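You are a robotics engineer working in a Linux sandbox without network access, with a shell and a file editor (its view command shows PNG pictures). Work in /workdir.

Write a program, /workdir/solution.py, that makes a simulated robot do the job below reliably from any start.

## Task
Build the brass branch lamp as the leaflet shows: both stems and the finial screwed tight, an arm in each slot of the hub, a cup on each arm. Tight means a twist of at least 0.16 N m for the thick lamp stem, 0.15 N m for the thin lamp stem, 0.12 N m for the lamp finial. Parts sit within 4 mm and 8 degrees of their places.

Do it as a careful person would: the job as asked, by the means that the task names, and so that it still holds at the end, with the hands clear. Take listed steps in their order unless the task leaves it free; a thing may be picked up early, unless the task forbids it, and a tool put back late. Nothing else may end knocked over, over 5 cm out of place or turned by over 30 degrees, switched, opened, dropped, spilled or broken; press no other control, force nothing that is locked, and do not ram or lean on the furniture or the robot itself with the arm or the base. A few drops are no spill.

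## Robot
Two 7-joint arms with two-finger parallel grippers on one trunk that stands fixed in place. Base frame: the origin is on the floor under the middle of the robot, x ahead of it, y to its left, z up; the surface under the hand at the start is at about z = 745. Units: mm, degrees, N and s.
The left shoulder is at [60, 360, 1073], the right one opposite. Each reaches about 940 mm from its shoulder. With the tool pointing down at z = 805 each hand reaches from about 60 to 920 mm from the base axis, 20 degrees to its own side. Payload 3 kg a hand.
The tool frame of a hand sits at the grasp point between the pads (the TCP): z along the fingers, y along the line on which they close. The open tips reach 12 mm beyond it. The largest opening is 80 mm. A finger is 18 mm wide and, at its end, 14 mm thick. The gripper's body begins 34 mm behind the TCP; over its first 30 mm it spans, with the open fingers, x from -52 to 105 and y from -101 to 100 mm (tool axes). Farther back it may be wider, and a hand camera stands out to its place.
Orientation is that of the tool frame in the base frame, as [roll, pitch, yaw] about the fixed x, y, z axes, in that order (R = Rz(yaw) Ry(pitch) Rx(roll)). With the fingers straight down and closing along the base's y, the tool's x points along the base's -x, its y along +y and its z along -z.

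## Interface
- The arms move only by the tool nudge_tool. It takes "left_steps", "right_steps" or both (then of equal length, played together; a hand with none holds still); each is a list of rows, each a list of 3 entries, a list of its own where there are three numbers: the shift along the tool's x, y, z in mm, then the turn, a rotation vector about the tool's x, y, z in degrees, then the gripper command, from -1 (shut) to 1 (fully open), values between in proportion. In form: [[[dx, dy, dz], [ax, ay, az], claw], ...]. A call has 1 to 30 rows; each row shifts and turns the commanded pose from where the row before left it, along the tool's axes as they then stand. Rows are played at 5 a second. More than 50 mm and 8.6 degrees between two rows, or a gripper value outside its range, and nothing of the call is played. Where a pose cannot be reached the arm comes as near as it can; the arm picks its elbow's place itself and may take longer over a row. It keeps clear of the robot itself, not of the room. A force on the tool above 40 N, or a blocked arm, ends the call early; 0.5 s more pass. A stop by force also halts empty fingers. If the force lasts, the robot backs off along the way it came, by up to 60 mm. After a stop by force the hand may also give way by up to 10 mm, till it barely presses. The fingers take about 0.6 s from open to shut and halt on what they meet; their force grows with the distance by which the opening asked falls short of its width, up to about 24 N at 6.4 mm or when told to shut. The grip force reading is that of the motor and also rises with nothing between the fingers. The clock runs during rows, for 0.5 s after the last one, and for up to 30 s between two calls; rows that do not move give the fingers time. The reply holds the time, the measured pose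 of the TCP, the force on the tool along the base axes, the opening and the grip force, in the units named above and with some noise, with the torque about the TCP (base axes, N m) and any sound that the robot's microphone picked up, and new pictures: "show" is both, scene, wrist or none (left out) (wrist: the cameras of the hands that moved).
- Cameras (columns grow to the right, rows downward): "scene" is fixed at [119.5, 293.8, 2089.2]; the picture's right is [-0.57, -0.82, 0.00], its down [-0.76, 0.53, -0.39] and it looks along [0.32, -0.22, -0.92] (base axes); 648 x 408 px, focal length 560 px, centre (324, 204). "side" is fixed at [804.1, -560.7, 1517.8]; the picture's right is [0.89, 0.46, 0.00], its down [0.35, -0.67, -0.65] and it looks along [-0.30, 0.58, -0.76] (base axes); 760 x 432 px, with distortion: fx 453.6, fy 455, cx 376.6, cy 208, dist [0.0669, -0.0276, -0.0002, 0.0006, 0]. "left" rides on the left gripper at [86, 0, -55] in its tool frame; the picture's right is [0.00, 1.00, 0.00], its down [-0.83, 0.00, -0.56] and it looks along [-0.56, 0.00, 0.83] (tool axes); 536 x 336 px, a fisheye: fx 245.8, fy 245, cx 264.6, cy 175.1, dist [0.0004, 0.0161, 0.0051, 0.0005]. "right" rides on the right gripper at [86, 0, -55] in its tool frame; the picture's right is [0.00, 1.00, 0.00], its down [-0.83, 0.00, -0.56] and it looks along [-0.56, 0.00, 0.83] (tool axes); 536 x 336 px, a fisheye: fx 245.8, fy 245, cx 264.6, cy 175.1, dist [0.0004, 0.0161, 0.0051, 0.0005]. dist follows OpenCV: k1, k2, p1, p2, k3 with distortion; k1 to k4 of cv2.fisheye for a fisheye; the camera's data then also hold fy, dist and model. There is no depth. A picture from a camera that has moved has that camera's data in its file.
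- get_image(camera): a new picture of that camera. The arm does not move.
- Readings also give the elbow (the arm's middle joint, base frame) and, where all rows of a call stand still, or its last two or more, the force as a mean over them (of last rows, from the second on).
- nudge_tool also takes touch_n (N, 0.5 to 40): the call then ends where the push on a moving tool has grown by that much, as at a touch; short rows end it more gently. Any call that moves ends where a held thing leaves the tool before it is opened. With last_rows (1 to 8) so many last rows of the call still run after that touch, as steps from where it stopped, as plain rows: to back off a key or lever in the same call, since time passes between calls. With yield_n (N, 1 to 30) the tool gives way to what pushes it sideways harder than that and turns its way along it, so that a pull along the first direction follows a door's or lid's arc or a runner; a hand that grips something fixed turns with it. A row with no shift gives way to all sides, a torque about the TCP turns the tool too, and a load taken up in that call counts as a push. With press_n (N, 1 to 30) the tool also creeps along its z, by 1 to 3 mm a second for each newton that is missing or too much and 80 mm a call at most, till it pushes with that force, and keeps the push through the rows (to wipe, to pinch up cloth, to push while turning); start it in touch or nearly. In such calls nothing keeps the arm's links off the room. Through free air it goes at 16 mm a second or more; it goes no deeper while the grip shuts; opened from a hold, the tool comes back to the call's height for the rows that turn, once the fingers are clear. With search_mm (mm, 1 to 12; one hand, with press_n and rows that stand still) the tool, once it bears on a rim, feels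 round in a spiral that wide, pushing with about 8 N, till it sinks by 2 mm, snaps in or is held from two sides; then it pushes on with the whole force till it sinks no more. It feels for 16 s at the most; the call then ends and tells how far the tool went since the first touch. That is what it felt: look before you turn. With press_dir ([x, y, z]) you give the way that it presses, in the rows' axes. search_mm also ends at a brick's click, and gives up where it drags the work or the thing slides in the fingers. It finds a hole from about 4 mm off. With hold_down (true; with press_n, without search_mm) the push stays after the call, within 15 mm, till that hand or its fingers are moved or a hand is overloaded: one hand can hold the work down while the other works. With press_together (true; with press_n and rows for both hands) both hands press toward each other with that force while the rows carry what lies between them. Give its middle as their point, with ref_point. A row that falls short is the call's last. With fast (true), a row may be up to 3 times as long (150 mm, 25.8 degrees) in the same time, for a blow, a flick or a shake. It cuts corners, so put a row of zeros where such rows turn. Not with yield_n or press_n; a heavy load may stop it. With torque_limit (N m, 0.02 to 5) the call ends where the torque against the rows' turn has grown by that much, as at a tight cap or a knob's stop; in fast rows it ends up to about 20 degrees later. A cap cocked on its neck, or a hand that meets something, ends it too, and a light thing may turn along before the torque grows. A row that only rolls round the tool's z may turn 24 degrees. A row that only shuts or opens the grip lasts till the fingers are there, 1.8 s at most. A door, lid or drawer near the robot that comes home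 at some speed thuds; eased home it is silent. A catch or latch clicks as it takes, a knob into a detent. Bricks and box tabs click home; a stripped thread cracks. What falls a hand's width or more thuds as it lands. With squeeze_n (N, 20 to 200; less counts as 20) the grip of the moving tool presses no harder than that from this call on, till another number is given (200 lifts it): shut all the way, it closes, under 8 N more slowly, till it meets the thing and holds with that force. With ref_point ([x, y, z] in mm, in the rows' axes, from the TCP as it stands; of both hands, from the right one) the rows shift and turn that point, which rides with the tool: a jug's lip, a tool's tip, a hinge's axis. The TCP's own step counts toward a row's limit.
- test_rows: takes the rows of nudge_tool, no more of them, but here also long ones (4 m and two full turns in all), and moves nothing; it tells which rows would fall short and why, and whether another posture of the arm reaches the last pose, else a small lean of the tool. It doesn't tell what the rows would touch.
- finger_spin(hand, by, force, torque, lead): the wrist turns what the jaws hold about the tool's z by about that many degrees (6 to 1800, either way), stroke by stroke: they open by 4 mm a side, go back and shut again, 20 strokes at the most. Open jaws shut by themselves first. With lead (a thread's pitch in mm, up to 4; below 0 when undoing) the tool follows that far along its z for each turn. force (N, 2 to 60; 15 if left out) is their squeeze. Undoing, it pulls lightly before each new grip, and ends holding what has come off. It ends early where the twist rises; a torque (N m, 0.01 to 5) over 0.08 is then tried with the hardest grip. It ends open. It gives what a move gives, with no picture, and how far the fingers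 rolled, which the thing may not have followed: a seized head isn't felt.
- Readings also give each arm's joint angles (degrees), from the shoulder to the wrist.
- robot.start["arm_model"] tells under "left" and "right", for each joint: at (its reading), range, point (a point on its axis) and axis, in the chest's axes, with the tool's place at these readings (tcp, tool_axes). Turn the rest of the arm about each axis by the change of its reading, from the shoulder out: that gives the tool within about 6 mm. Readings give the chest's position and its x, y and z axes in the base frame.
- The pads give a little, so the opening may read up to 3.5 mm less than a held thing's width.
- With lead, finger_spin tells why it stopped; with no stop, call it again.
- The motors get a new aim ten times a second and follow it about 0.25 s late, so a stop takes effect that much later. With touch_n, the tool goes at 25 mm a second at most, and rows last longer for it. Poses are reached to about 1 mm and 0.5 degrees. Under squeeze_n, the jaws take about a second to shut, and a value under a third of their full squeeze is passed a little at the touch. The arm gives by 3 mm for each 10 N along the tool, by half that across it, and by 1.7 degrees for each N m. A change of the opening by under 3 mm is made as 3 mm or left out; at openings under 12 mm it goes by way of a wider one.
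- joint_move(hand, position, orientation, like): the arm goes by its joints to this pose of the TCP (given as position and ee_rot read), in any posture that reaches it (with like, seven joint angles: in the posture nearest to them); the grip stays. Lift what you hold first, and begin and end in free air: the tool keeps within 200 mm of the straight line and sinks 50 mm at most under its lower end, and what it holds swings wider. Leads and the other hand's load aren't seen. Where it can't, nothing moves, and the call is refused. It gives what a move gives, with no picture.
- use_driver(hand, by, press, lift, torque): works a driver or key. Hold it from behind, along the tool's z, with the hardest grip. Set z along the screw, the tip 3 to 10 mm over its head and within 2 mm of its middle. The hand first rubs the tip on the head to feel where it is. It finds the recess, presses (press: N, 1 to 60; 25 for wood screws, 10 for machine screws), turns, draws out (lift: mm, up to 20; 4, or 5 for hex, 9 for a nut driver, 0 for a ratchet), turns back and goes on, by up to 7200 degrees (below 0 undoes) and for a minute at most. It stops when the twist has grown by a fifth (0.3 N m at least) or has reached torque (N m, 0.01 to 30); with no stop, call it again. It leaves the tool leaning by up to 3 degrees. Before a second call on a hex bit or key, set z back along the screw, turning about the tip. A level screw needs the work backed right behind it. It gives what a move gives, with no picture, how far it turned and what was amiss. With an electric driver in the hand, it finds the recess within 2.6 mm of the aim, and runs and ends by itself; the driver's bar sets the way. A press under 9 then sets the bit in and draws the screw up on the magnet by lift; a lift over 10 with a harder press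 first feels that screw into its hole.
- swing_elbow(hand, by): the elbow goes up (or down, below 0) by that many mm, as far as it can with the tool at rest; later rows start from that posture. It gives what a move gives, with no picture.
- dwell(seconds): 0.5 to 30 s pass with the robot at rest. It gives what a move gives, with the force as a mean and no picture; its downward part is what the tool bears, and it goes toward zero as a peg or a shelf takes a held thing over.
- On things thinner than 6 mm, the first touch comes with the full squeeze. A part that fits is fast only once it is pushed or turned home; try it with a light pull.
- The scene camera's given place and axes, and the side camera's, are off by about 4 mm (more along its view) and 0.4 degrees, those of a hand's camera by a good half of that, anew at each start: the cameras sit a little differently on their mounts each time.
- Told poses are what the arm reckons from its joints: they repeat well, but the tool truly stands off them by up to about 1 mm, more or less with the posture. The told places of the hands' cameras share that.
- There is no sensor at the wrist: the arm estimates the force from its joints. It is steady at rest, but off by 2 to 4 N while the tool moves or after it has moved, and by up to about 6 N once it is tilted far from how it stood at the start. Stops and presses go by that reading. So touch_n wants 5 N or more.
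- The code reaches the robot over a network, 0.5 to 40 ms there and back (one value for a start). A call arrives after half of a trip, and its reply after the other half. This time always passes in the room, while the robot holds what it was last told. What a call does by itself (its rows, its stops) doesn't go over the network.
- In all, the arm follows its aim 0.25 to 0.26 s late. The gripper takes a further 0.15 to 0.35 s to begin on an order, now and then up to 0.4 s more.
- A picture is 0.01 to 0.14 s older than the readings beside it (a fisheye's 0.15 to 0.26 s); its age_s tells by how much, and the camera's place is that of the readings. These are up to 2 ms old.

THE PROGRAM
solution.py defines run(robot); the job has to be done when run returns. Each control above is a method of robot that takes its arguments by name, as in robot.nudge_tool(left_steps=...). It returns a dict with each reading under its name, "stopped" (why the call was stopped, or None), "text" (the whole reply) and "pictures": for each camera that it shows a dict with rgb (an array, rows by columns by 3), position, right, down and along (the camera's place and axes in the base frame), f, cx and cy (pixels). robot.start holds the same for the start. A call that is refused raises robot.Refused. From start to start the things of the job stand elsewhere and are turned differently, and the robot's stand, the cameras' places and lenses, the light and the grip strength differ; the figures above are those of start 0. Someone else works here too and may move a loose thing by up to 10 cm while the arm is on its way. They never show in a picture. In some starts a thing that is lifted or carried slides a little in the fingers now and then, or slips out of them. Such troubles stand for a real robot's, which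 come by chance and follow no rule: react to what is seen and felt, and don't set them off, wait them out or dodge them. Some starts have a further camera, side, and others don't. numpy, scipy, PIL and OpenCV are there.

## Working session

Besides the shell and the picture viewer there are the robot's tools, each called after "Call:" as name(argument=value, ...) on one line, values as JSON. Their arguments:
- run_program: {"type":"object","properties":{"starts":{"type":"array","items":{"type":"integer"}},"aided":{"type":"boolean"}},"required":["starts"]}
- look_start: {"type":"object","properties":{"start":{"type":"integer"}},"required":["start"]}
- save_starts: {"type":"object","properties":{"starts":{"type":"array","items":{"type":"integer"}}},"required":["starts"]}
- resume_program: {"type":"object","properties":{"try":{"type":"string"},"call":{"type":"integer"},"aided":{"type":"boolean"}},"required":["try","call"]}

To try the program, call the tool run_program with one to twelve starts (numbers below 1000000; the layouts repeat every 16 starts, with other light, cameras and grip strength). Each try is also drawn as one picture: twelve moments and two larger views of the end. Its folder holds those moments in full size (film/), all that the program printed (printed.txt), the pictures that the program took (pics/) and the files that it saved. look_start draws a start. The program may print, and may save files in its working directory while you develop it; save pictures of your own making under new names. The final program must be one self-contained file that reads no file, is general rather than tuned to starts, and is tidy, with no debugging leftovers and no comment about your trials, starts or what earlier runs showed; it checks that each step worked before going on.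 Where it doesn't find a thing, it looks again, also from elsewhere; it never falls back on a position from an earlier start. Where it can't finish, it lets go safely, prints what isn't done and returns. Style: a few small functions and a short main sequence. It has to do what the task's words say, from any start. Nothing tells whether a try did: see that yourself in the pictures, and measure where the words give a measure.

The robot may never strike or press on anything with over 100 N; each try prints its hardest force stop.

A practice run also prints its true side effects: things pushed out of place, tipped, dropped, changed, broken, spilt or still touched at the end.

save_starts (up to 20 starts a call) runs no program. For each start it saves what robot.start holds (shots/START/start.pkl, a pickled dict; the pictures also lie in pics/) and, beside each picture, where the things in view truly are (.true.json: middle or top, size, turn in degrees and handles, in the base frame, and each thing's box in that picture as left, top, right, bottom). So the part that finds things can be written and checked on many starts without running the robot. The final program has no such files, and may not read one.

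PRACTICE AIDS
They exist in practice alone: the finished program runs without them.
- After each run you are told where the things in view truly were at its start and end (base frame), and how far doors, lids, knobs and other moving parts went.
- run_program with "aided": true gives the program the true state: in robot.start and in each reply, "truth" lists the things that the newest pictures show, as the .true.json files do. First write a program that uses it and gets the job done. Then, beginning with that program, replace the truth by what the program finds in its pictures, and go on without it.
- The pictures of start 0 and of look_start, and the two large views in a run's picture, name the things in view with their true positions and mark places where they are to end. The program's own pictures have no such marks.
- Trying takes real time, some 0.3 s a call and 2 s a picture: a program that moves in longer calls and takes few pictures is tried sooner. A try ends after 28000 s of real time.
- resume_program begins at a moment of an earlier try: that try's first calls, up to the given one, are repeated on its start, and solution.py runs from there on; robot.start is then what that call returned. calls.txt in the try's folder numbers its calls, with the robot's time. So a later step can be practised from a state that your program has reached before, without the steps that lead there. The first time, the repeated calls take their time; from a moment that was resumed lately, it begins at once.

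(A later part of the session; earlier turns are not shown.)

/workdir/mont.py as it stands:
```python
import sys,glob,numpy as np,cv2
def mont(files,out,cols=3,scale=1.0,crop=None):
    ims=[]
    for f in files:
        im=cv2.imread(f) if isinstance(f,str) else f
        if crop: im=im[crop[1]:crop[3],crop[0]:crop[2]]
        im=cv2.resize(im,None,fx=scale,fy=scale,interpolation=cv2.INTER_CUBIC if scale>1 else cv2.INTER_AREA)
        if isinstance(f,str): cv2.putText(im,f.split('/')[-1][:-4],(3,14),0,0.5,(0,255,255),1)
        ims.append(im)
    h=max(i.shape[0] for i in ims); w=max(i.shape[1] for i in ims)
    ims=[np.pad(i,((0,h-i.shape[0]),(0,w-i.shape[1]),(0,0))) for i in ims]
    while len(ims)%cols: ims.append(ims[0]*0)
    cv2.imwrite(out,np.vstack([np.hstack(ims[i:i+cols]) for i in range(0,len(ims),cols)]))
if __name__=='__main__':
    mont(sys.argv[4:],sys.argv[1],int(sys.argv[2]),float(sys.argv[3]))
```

```bash
cd /workdir && cat exp.py; cat runs/015_start11/log.txt | cut -c1-200; tail -42 runs/014_start11/log.txt | cut -c1-190; ls runs/014_start11 runs/014_start11/film runs/014_start11/pics
```

```text
def run(robot):
    L=Hand(robot,'left'); R=Hand(robot,'right')
    ax=(691,28.2)
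    R.grip(32); R.twist(-200); R.grip(0)
    for i in range(10):
        R.twist(15,wait=2); tru(L.pic())
    R.grip(40); R.up(60); R.travel(down(560,-250,1020,0),fast=True)
    G=lambda a,r=4: shift(*ax,863)@turn(Z,a)@shift(r)@DOWN@turn(Y,70)
    L.up(60); L.travel(shift(z=60)@G(100,90),fast=True); L.go(G(100,90)); L.go(G(100),step=20); L.grip(0)
    for a in (97,94,90,80,70,80,90):
        L.go(G(a),wait=2,angle=3); tru(L.pic('scene'))
    L.grip(80); L.go(G(100,90))
grip r t 116.8 [690.5  28.3 933.3] [179.9, 0.0, 107.6] F [-1.0, 1.5, 0.6] [-0.37, -0.29, 0.3] w 32.3 0.1 q [ 39.  43. -10.  75.   8.  62. 100.]  
twist r t 119.3 [690.2  28.4 933.3] [180.0, 0.0, -52.0] F [0.2, 1.0, 0.0] [-0.48, 0.06, 0.01] w 32.3 0.1 q [ 15.  45.  24.  75. -19.  64. -87.]  
grip r t 120.2 [690.1  28.6 933.4] [180.0, 0.0, -52.0] F [-0.7, 1.7, 0.6] [-0.41, -0.1, 0.32] w 21.3 37.1 q [ 15.  45.  24.  75. -19.  64. -87.]  
twist r t 121.3 [690.3  28.7 933.3] [180.0, 0.0, -67.1] F [-1.0, 2.2, 0.4] [-0.34, -0.2, 0.18] w 21.3 37.6 q [ 17.  45.  21.  75. -17.  63. -73.]  
   T [('hub', [691, 28, 856], -67, 0), ('thick', [691, 28, 830], 37, 0), ('thin ', [691, 28, 914], -81, 0), ('foot', [691, 28, 773], -147, 0)]
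twist r t 122.5 [690.4  28.7 933.3] [180.0, 0.1, -82.4] F [1.5, 4.9, 0.6] [-0.29, -0.14, -0.09] w 21.3 36.9 q [ 18.  44.  19.  75. -15.  63. -59.]  
   T [('hub', [691, 28, 856], -67, 0), ('thick', [691, 28, 830], 37, 0), ('thin ', [691, 28, 914], -96, 0), ('foot', [691, 28, 773], -147, 0)]
twist r t 123.6 [690.6  28.7 933.2] [-180.0, 0.2, -97.4] F [2.1, 4.8, 0.0] [-0.21, -0.25, 0.17] w 21.3 36.9 q [ 20.  44.  16.  75. -13.  62. -45.]  
   T [('hub', [690, 28, 856], -67, 0), ('thick', [691, 28, 830], 37, 0), ('thin ', [691, 28, 914], -111, 0), ('foot', [691, 28, 773], -147, 0)]
twist r t 124.8 [690.5  27.9 933.2] [-180.0, 0.3, -111.7] F [0.4, 2.0, 0.4] [-0.29, -0.18, 0.19] w 21.3 36.9 q [ 22.  44.  14.  76. -11.  62. -31.]  
   T [('hub', [691, 28, 856], -67, 0), ('thick', [691, 28, 830], 37, 0), ('thin ', [691, 28, 914], -120, 0), ('foot', [691, 28, 773], -147, 0)]
twist r t 125.9 [690.8  27.9 933.1] [179.9, 0.2, -127.1] F [-0.1, 0.9, 0.4] [-0.06, 0.0, 0.09] w 21.2 37.0 q [ 23.  43.  11.  76.  -9.  62. -17.]  
   T [('hub', [691, 28, 856], -67, 0), ('thick', [691, 28, 830], 37, 0), ('thin ', [691, 28, 914], -124, 0), ('foot', [691, 28, 773], -148, 0)]
twist r t 127.0 [690.8  28.  933. ] [179.9, 0.2, -141.9] F [0.0, 0.8, -0.1] [-0.44, 0.14, 0.36] w 21.2 36.9 q [25. 43.  9. 76. -7. 62. -3.]  
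   T [('hub', [691, 28, 856], -67, 0), ('thick', [691, 28, 830], 37, 0), ('thin ', [691, 28, 914], -124, 0), ('foot', [691, 28, 773], -148, 0)]
twist r t 128.2 [690.9  28.1 932.9] [179.9, -0.2, -156.8] F [-0.1, 1.4, 0.9] [-0.24, -0.31, 0.22] w 21.2 36.9 q [27. 43.  6. 75. -5. 62. 11.]  
   T [('hub', [691, 28, 856], -67, 0), ('thick', [691, 28, 830], 37, 0), ('thin ', [691, 28, 914], -124, 0), ('foot', [691, 28, 773], -148, 0)]
twist r t 129.3 [690.7  28.  932.8] [179.9, -0.2, -171.5] F [-1.5, 0.9, 0.6] [-0.26, -0.17, 0.52] w 21.3 37.1 q [29. 43.  4. 75. -3. 62. 24.]  
   T [('hub', [691, 28, 856], -67, 0), ('thick', [691, 28, 830], 37, 0), ('thin ', [691, 28, 914], -124, 0), ('foot', [691, 28, 773], -148, 0)]
twist r t 130.5 [690.9  28.  932.7] [179.9, -0.2, 173.3] F [-0.7, 1.1, 0.4] [-0.3, -0.15, 0.26] w 21.3 37.0 q [31. 43.  1. 75. -1. 62. 39.]  
   T [('hub', [691, 28, 856], -67, 0), ('thick', [691, 28, 830], 37, 0), ('thin ', [691, 28, 914], -124, 0), ('foot', [691, 28, 773], -148, 0)]
twist r t 131.6 [691.   27.9 932.7] [179.8, -0.2, 158.1] F [0.2, 2.2, 1.0] [-0.4, -0.25, 0.11] w 21.3 37.1 q [32. 43. -1. 76.  1. 62. 53.]  
   T [('hub', [690, 28, 856], -67, 0), ('thick', [691, 28, 830], 37, 0), ('thin ', [691, 28, 914], -124, 0), ('foot', [691, 28, 773], -148, 0)]
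grip r t 132.8 [691.   27.9 932.7] [179.8, -0.2, 158.1] F [-1.3, 1.9, 1.0] [-0.37, -0.23, -0.01] w 40.3 0.0 q [32. 43. -1. 76.  1. 62. 53.]  
 r t 133.7 [690.7  27.9 992.5] [179.8, -0.2, 158.1] F [-1.3, 2.2, -1.4] [-0.39, -0.33, -0.07] w 40.3 0.1 q [32. 40. -1. 72.  1. 68. 53.]  
travel3 r t 134.9 [ 560.7 -250.6 1019.5] [179.5, 0.1, -179.6] F [0.4, 1.5, 1.4] [-0.23, -0.08, 0.17] w 40.3 0.1 q [ 17.  -3.  -5. 130.   0.  53.  12.]  
    planned [ 13.  -3.  -0. 130.  -0.  53.  12.]
 l t 135.8 [ 691.1  160.4 1011.8] [-179.9, 44.9, 90.2] F [4.9, -2.7, 1.1] [0.51, 0.28, -0.46] w 80.0 0.0 q [ -15.   24.   27.  105.   43.   55. -107.]  
travel9 l t 138.2 [675.1 116.2 923.5] [178.9, -69.9, -78.8] F [3.1, 1.9, 0.0] [0.09, -0.02, -0.51] w 80.0 0.0 q [-10.  32.  22. 111.  84.  54.  42.]  
    planned [  3.  30.   7. 111.  90.  60.  42.]
 l t 139.1 [675.5 115.9 863.6] [-179.6, -70.0, -80.5] F [4.2, -0.1, 1.4] [0.28, 0.1, -0.5] w 80.0 0.0 q [-10.  40.  22. 108.  85.  53.  36.]  
 l t 140.6 [690.1  31.6 862.6] [-180.0, -69.8, -80.0] F [5.1, 1.5, 0.4] [0.16, 0.15, -0.57] w 80.0 0.1 q [ -3.  45.  24. 100.  87.  46.  39.]  
grip l t 142.2 [690.1  31.4 863.1] [-180.0, -69.8, -80.0] F [4.3, 1.0, 0.2] [0.17, 0.11, -0.49] w 59.3 37.0 q [ -3.  45.  24. 100.  87.  46.  39.]  
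 l t 143.6 [690.7  31.8 863.1] [180.0, -69.5, -82.0] F [3.3, 1.8, 0.8] [0.28, 0.04, -0.06] w 59.3 37.2 q [ -2.  45.  24. 100.  84.  47.  41.]  
   T [('hub', [691, 28, 856], -69, 0), ('thick', [691, 28, 830], 35, 0), ('thin ', [691, 28, 914], -126, 0), ('foot', [691, 28, 773], -149, 0)]
 l t 144.7 [690.5  31.1 862.9] [-179.9, -69.8, -85.4] F [2.4, 0.3, -0.4] [0.15, 0.16, -0.11] w 59.4 36.3 q [-2. 46. 23. 98. 81. 50. 42.]  
   T [('hub', [691, 27, 856], -72, 0), ('thick', [691, 28, 830], 32, 0), ('thin ', [691, 28, 914], -129, 0), ('foot', [691, 28, 773], -153, 0)]
 l t 146.1 [691.1  32.1 863.1] [180.0, -69.5, -89.0] F [3.8, 2.9, 1.2] [0.27, 0.01, 0.27] w 59.4 37.2 q [-2. 47. 22. 96. 76. 53. 44.]  
   T [('hub', [691, 29, 856], -76, 0), ('thick', [691, 29, 830], 28, 0), ('thin ', [691, 29, 914], -133, 0), ('foot', [691, 29, 773], -156, 0)]
 l t 147.8 [692.2  31.6 863. ] [-179.9, -69.7, -99.3] F [4.3, 1.3, 3.3] [0.31, 0.06, 0.1] w 59.3 37.3 q [-1. 51. 20. 88. 66. 63. 48.]  
   T [('hub', [691, 28, 856], -86, 0), ('thick', [691, 28, 830], 18, 0), ('thin ', [691, 28, 914], -143, 0), ('foot', [691, 28, 773], -166, 0)]
 l t 149.6 [692.9  31.8 863. ] [-179.8, -69.8, -109.4] F [3.2, 2.6, 1.9] [0.08, 0.18, 0.17] w 59.3 36.9 q [ 0. 56. 18. 79. 58. 73. 51.]  
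   T [('hub', [691, 28, 856], -96, 0), ('thick', [692, 28, 830], 8, 0), ('thin ', [692, 28, 914], -153, 0), ('foot', [692, 28, 773], -176, 0)]
 l t 151.3 [692.4  31.7 863.1] [-179.7, -70.0, -100.7] F [7.2, 3.0, 1.8] [0.11, 0.18, -0.65] w 59.3 37.0 q [-1. 52. 20. 87. 65. 64. 48.]  
   T [('hub', [691, 28, 856], -87, 0), ('thick', [692, 28, 830], 17, 0), ('thin ', [692, 28, 914], -144, 0), ('foot', [692, 28, 773], -176, 0)]
 l t 153.0 [691.6  31.8 862.9] [-179.6, -70.2, -90.7] F [7.7, 0.9, 0.6] [0.1, 0.11, -0.57] w 59.3 36.7 q [-2. 48. 22. 95. 75. 54. 44.]  
   T [('hub', [691, 28, 856], -77, 0), ('thick', [692, 28, 830], 27, 0), ('thin ', [692, 28, 914], -134, 0), ('foot', [692, 28, 773], -176, 0)]
grip l t 154.2 [691.2  31.5 862.6] [-179.8, -70.0, -90.3] F [5.5, 0.6, 1.3] [0.27, 0.12, -0.51] w 80.0 0.0 q [-2. 48. 22. 95. 75. 54. 44.]  
 l t 155.9 [676.4 115.8 863.3] [-179.6, -70.0, -80.3] F [4.4, 0.1, 0.5] [0.17, 0.01, -0.5] w 80.0 0.1 q [-10.  40.  22. 108.  84.  52.  36.]  
grip r t 94.2 [690.6  27.9 936.9] [179.9, 0.0, 38.1] F [-0.1, 0.1, 0.7] [-0.36, -0.18, 0.26] w 21.3 36.8 q [   6.   49.   38.   74.  -31.   67. -172.]  
twist r t 97.6 [690.8  27.9 936. ] [179.9, -0.2, 108.0] F [-1.6, 1.3, 0.5] [-0.28, -0.08, 0.04] w 21.3 37.0 q [ 39.  43. -10.  75.   8.  62. 100.]  
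   T [('hub', [691, 28, 856], -67, 0), ('thick', [691, 28, 830], 37, 0), ('thin ', [691, 28, 916], 155, 0), ('foot', [691, 28, 773], -147, 0)]
grip r t 98.5 [690.8  27.9 936. ] [179.9, -0.2, 108.0] F [-1.4, 1.1, 0.3] [-0.29, -0.09, 0.06] w 32.3 0.1 q [ 38.  43. -10.  75.   8.  62. 100.]  
twist r t 101.8 [690.3  28.7 936.4] [179.9, 0.0, 38.3] F [-0.6, 0.6, -0.8] [-0.29, -0.26, 0.03] w 32.3 0.0 q [   6.   49.   38.   74.  -31.   67. -172.]  
grip r t 103.4 [690.7  27.9 936.2] [-179.6, 0.0, 37.7] F [-0.2, 0.5, 0.1] [-0.3, -0.29, -0.12] w 21.3 36.9 q [   6.   49.   38.   74.  -30.   67. -172.]  
twist r t 106.7 [690.8  27.8 935.1] [-180.0, -0.1, 107.7] F [-1.3, 1.6, 1.5] [-0.33, -0.28, -0.04] w 21.3 37.2 q [ 39.  43. -10.  75.   8.  62. 100.]  
   T [('hub', [691, 28, 856], -67, 0), ('thick', [691, 28, 830], 37, 0), ('thin ', [691, 28, 915], -135, 0), ('foot', [691, 28, 773], -147, 0)]
grip r t 107.8 [690.8  27.7 935. ] [-180.0, -0.1, 107.7] F [-1.6, 1.5, 0.9] [-0.32, -0.29, 0.0] w 32.3 0.0 q [ 39.  43. -10.  75.   8.  62. 100.]  
twist r t 111.2 [691.   28.4 934.4] [-179.8, -0.1, 38.2] F [-1.7, 0.8, 0.8] [-0.19, -0.36, 0.04] w 32.3 0.0 q [   6.   50.   38.   74.  -31.   66. -172.]  
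grip r t 112.3 [690.7  28.  934.6] [-179.8, -0.1, 37.7] F [-0.1, 0.2, 0.6] [-0.38, -0.37, -0.03] w 21.3 37.1 q [   6.   49.   38.   74.  -30.   66. -172.]  
twist r t 115.6 [691.   27.7 933.4] [179.9, 0.0, 107.6] F [-1.7, 1.6, 0.6] [-0.35, -0.21, 0.16] w 21.3 37.2 q [ 39.  43. -10.  75.   8.  62. 100.]  
   T [('hub', [691, 28, 856], -67, 0), ('thick', [691, 28, 830], 37, 0), ('thin ', [691, 28, 914], -65, 0), ('foot', [691, 28, 773], -147, 0)]
grip r t 116.7 [690.6  28.2 933.3] [179.9, 0.0, 107.6] F [-1.0, 1.6, 0.7] [-0.36, -0.31, 0.32] w 40.3 0.2 q [ 39.  43. -10.  75.   8.  62. 100.]  
 r t 117.7 [690.8  28.  993.2] [179.9, 0.0, 107.6] F [-0.5, 0.3, 0.8] [-0.25, -0.13, 0.09] w 40.3 0.1 q [ 39.  40. -10.  72.   7.  69. 100.]  
travel4 SHORT 3 1 r t 119.2 [ 562.3 -251.3 1019.3] [179.9, -0.2, -179.2] F [0.1, 1.3, 0.3] [-0.48, 0.06, 0.02] w 40.3 0.1 q [ 21.  -2.  -9. 129.  -0.  53.  12.]  
    planned [ 13.  -3.  -1. 130.  -0.  53.  12.]
 l t 120.2 [ 690.9  160.3 1012. ] [-179.9, 44.9, 90.2] F [3.7, 0.6, -1.8] [-0.07, 0.28, -0.38] w 80.0 0.0 q [ -15.   24.   27.  105.   43.   55. -107.]  
travel25 l t 125.7 [675.4 117.4 923.1] [179.9, -70.2, -79.7] F [4.2, 1.1, 0.3] [0.15, 0.03, -0.42] w 80.0 0.1 q [-11.  32.  23. 111.  84.  54.  42.]  
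    planned [  3.  30.   7. 111.  90.  60.  42.]
 l t 126.6 [675.2 116.9 862.7] [-179.2, -70.3, -80.8] F [5.2, 2.4, 1.2] [0.25, 0.12, -0.65] w 80.0 0.1 q [-10.  40.  22. 108.  85.  53.  36.]  
 l t 130.6 [690.3  32.4 862.5] [-179.6, -70.2, -80.3] F [3.1, 0.2, -0.9] [-0.01, 0.03, -0.42] w 80.0 0.1 q [ -3.  45.  25. 101.  88.  46.  38.]  
grip l t 132.2 [690.4  32.3 862.8] [180.0, -69.9, -79.9] F [3.4, 1.0, -0.6] [-0.07, 0.06, -0.41] w 59.2 37.1 q [ -3.  45.  24. 101.  87.  46.  39.]  
   T [('hub', [691, 28, 856], -67, 0), ('thick', [691, 28, 830], 37, 0), ('thin ', [691, 28, 914], -65, 0), ('foot', [691, 28, 773], -147, 0)]
 l t 133.6 [690.7  32.6 862.8] [179.9, -69.9, -82.6] F [1.3, 1.9, 1.0] [0.11, 0.02, -0.35] w 59.2 37.3 q [-3. 46. 24. 99. 84. 48. 41.]  
   T [('hub', [691, 28, 856], -70, 0), ('thick', [691, 28, 830], 37, 0), ('thin ', [691, 28, 914], -65, 0), ('foot', [691, 28, 773], -147, 0)]
 l t 134.7 [690.8  32.7 862.8] [179.9, -69.9, -85.9] F [0.8, 1.1, 1.0] [0.11, 0.01, -0.29] w 59.2 37.6 q [-2. 46. 23. 98. 80. 51. 42.]  
   T [('hub', [691, 28, 856], -73, 0), ('thick', [691, 28, 830], 37, 0), ('thin ', [691, 28, 914], -65, 0), ('foot', [691, 28, 773], -147, 0)]
 l t 136.1 [691.2  32.8 862.8] [179.9, -69.8, -89.7] F [3.3, 0.6, 1.8] [0.22, 0.07, -0.44] w 59.2 37.0 q [-2. 48. 22. 95. 76. 54. 44.]  
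   T [('hub', [691, 28, 856], -77, 0), ('thick', [691, 28, 830], 37, 0), ('thin ', [691, 28, 914], -65, 0), ('foot', [691, 28, 773], -147, 0)]
 l t 137.8 [692.2  32.4 863. ] [-180.0, -69.7, -99.6] F [4.5, 3.1, 1.9] [0.1, 0.15, -0.42] w 59.2 36.5 q [-1. 51. 20. 88. 66. 63. 48.]  
   T [('hub', [691, 28, 856], -87, 0), ('thick', [691, 28, 830], 37, 0), ('thin ', [691, 28, 914], -65, 0), ('foot', [691, 28, 773], -147, 0)]
 l t 139.6 [693.   32.2 862.9] [179.9, -69.7, -109.7] F [4.6, 1.6, 1.6] [0.07, 0.19, -0.43] w 59.2 37.3 q [ 0. 56. 18. 78. 57. 74. 51.]  
   T [('hub', [691, 28, 856], -97, 0), ('thick', [691, 28, 830], 37, 0), ('thin ', [691, 28, 914], -65, 0), ('foot', [691, 28, 773], -147, 0)]
 l t 141.3 [692.1  32.4 863. ] [-180.0, -70.0, -100.0] F [6.2, 1.2, 0.0] [0.04, 0.25, -0.6] w 59.3 36.6 q [-1. 52. 20. 88. 65. 64. 48.]  
   T [('hub', [691, 28, 856], -87, 0), ('thick', [691, 28, 830], 37, 0), ('thin ', [691, 28, 914], -65, 0), ('foot', [691, 28, 773], -147, 0)]
 l t 143.0 [691.1  32.9 862.8] [180.0, -70.0, -89.8] F [4.2, -0.3, -0.6] [0.08, 0.13, -0.47] w 59.3 37.2 q [-2. 48. 22. 95. 75. 54. 44.]  
   T [('hub', [691, 28, 856], -77, 0), ('thick', [691, 28, 830], 37, 0), ('thin ', [691, 28, 914], -65, 0), ('foot', [691, 28, 773], -147, 0)]
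 l t 144.8 [690.1  32.6 863. ] [-179.9, -70.2, -79.9] F [4.6, 1.5, -1.1] [0.01, 0.0, -0.48] w 59.3 37.0 q [ -4.  45.  25. 101.  87.  45.  39.]  
   T [('hub', [691, 28, 856], -67, 0), ('thick', [691, 28, 830], 37, 0), ('thin ', [691, 28, 914], -65, 0), ('foot', [691, 28, 773], -147, 0)]
grip l t 145.9 [690.1  32.6 863. ] [180.0, -70.2, -79.9] F [4.8, 1.2, -1.2] [0.01, -0.01, -0.49] w 80.0 0.1 q [ -4.  45.  25. 101.  87.  45.  39.]  
 l t 146.9 [675.  117.  862.9] [-179.7, -70.2, -80.0] F [4.7, 0.1, 1.4] [0.21, 0.01, -0.49] w 80.0 0.1 q [-11.  40.  23. 109.  85.  52.  36.]  
runs/014_start11:
calls.txt
film
film.png
log.txt
pics
printed.txt
solution.py

runs/014_start11/film:
00_0s.png
01_19s.png
02_33s.png
03_54s.png
04_67s.png
05_85s.png
06_99s.png
07_126s.png
08_134s.png
09_138s.png
10_141s.png
11_147s.png

runs/014_start11/pics:
000_left.json
000_left.png
000_right.json
000_right.png
000_scene.json
000_scene.png
000_side.json
000_side.png
018_left.json
018_left.png
024_left.json
024_left.png
031_left.json
031_left.png
041_left.json
041_left.png
042_right.json
042_right.png
044_left.json
044_left.png
047_left.json
047_left.png
048_right.json
048_right.png
056_left.json
056_left.png
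057_right.json
057_right.png
059_left.json
059_left.png
062_left.json
062_left.png
068_left.json
068_left.png
074_left.json
074_left.png
081_left.json
081_left.png
087_left.json
087_left.png
097_side.json
097_side.png
100_scene.json
100_scene.png
102_scene.json
102_scene.png
104_scene.json
104_scene.png
106_scene.json
106_scene.png
108_scene.json
108_scene.png
110_scene.json
110_scene.png
112_scene.json
112_scene.png
114_scene.json
114_scene.png
```

```bash
cd /workdir && python3 - <<'E'
from mont import mont
import cv2
a=cv2.imread('runs/014_start11/pics/097_side.png'); b=cv2.imread('runs/014_start11/film/09_138s.png'); c=cv2.imread('runs/014_start11/film/05_85s.png'); d=cv2.imread('runs/014_start11/film/06_99s.png')
print(a.shape,b.shape)
mont([a,b,c,d],'v/a.png',2,1.3)
E
```

```text
(432, 760, 3) (400, 640, 3)
```

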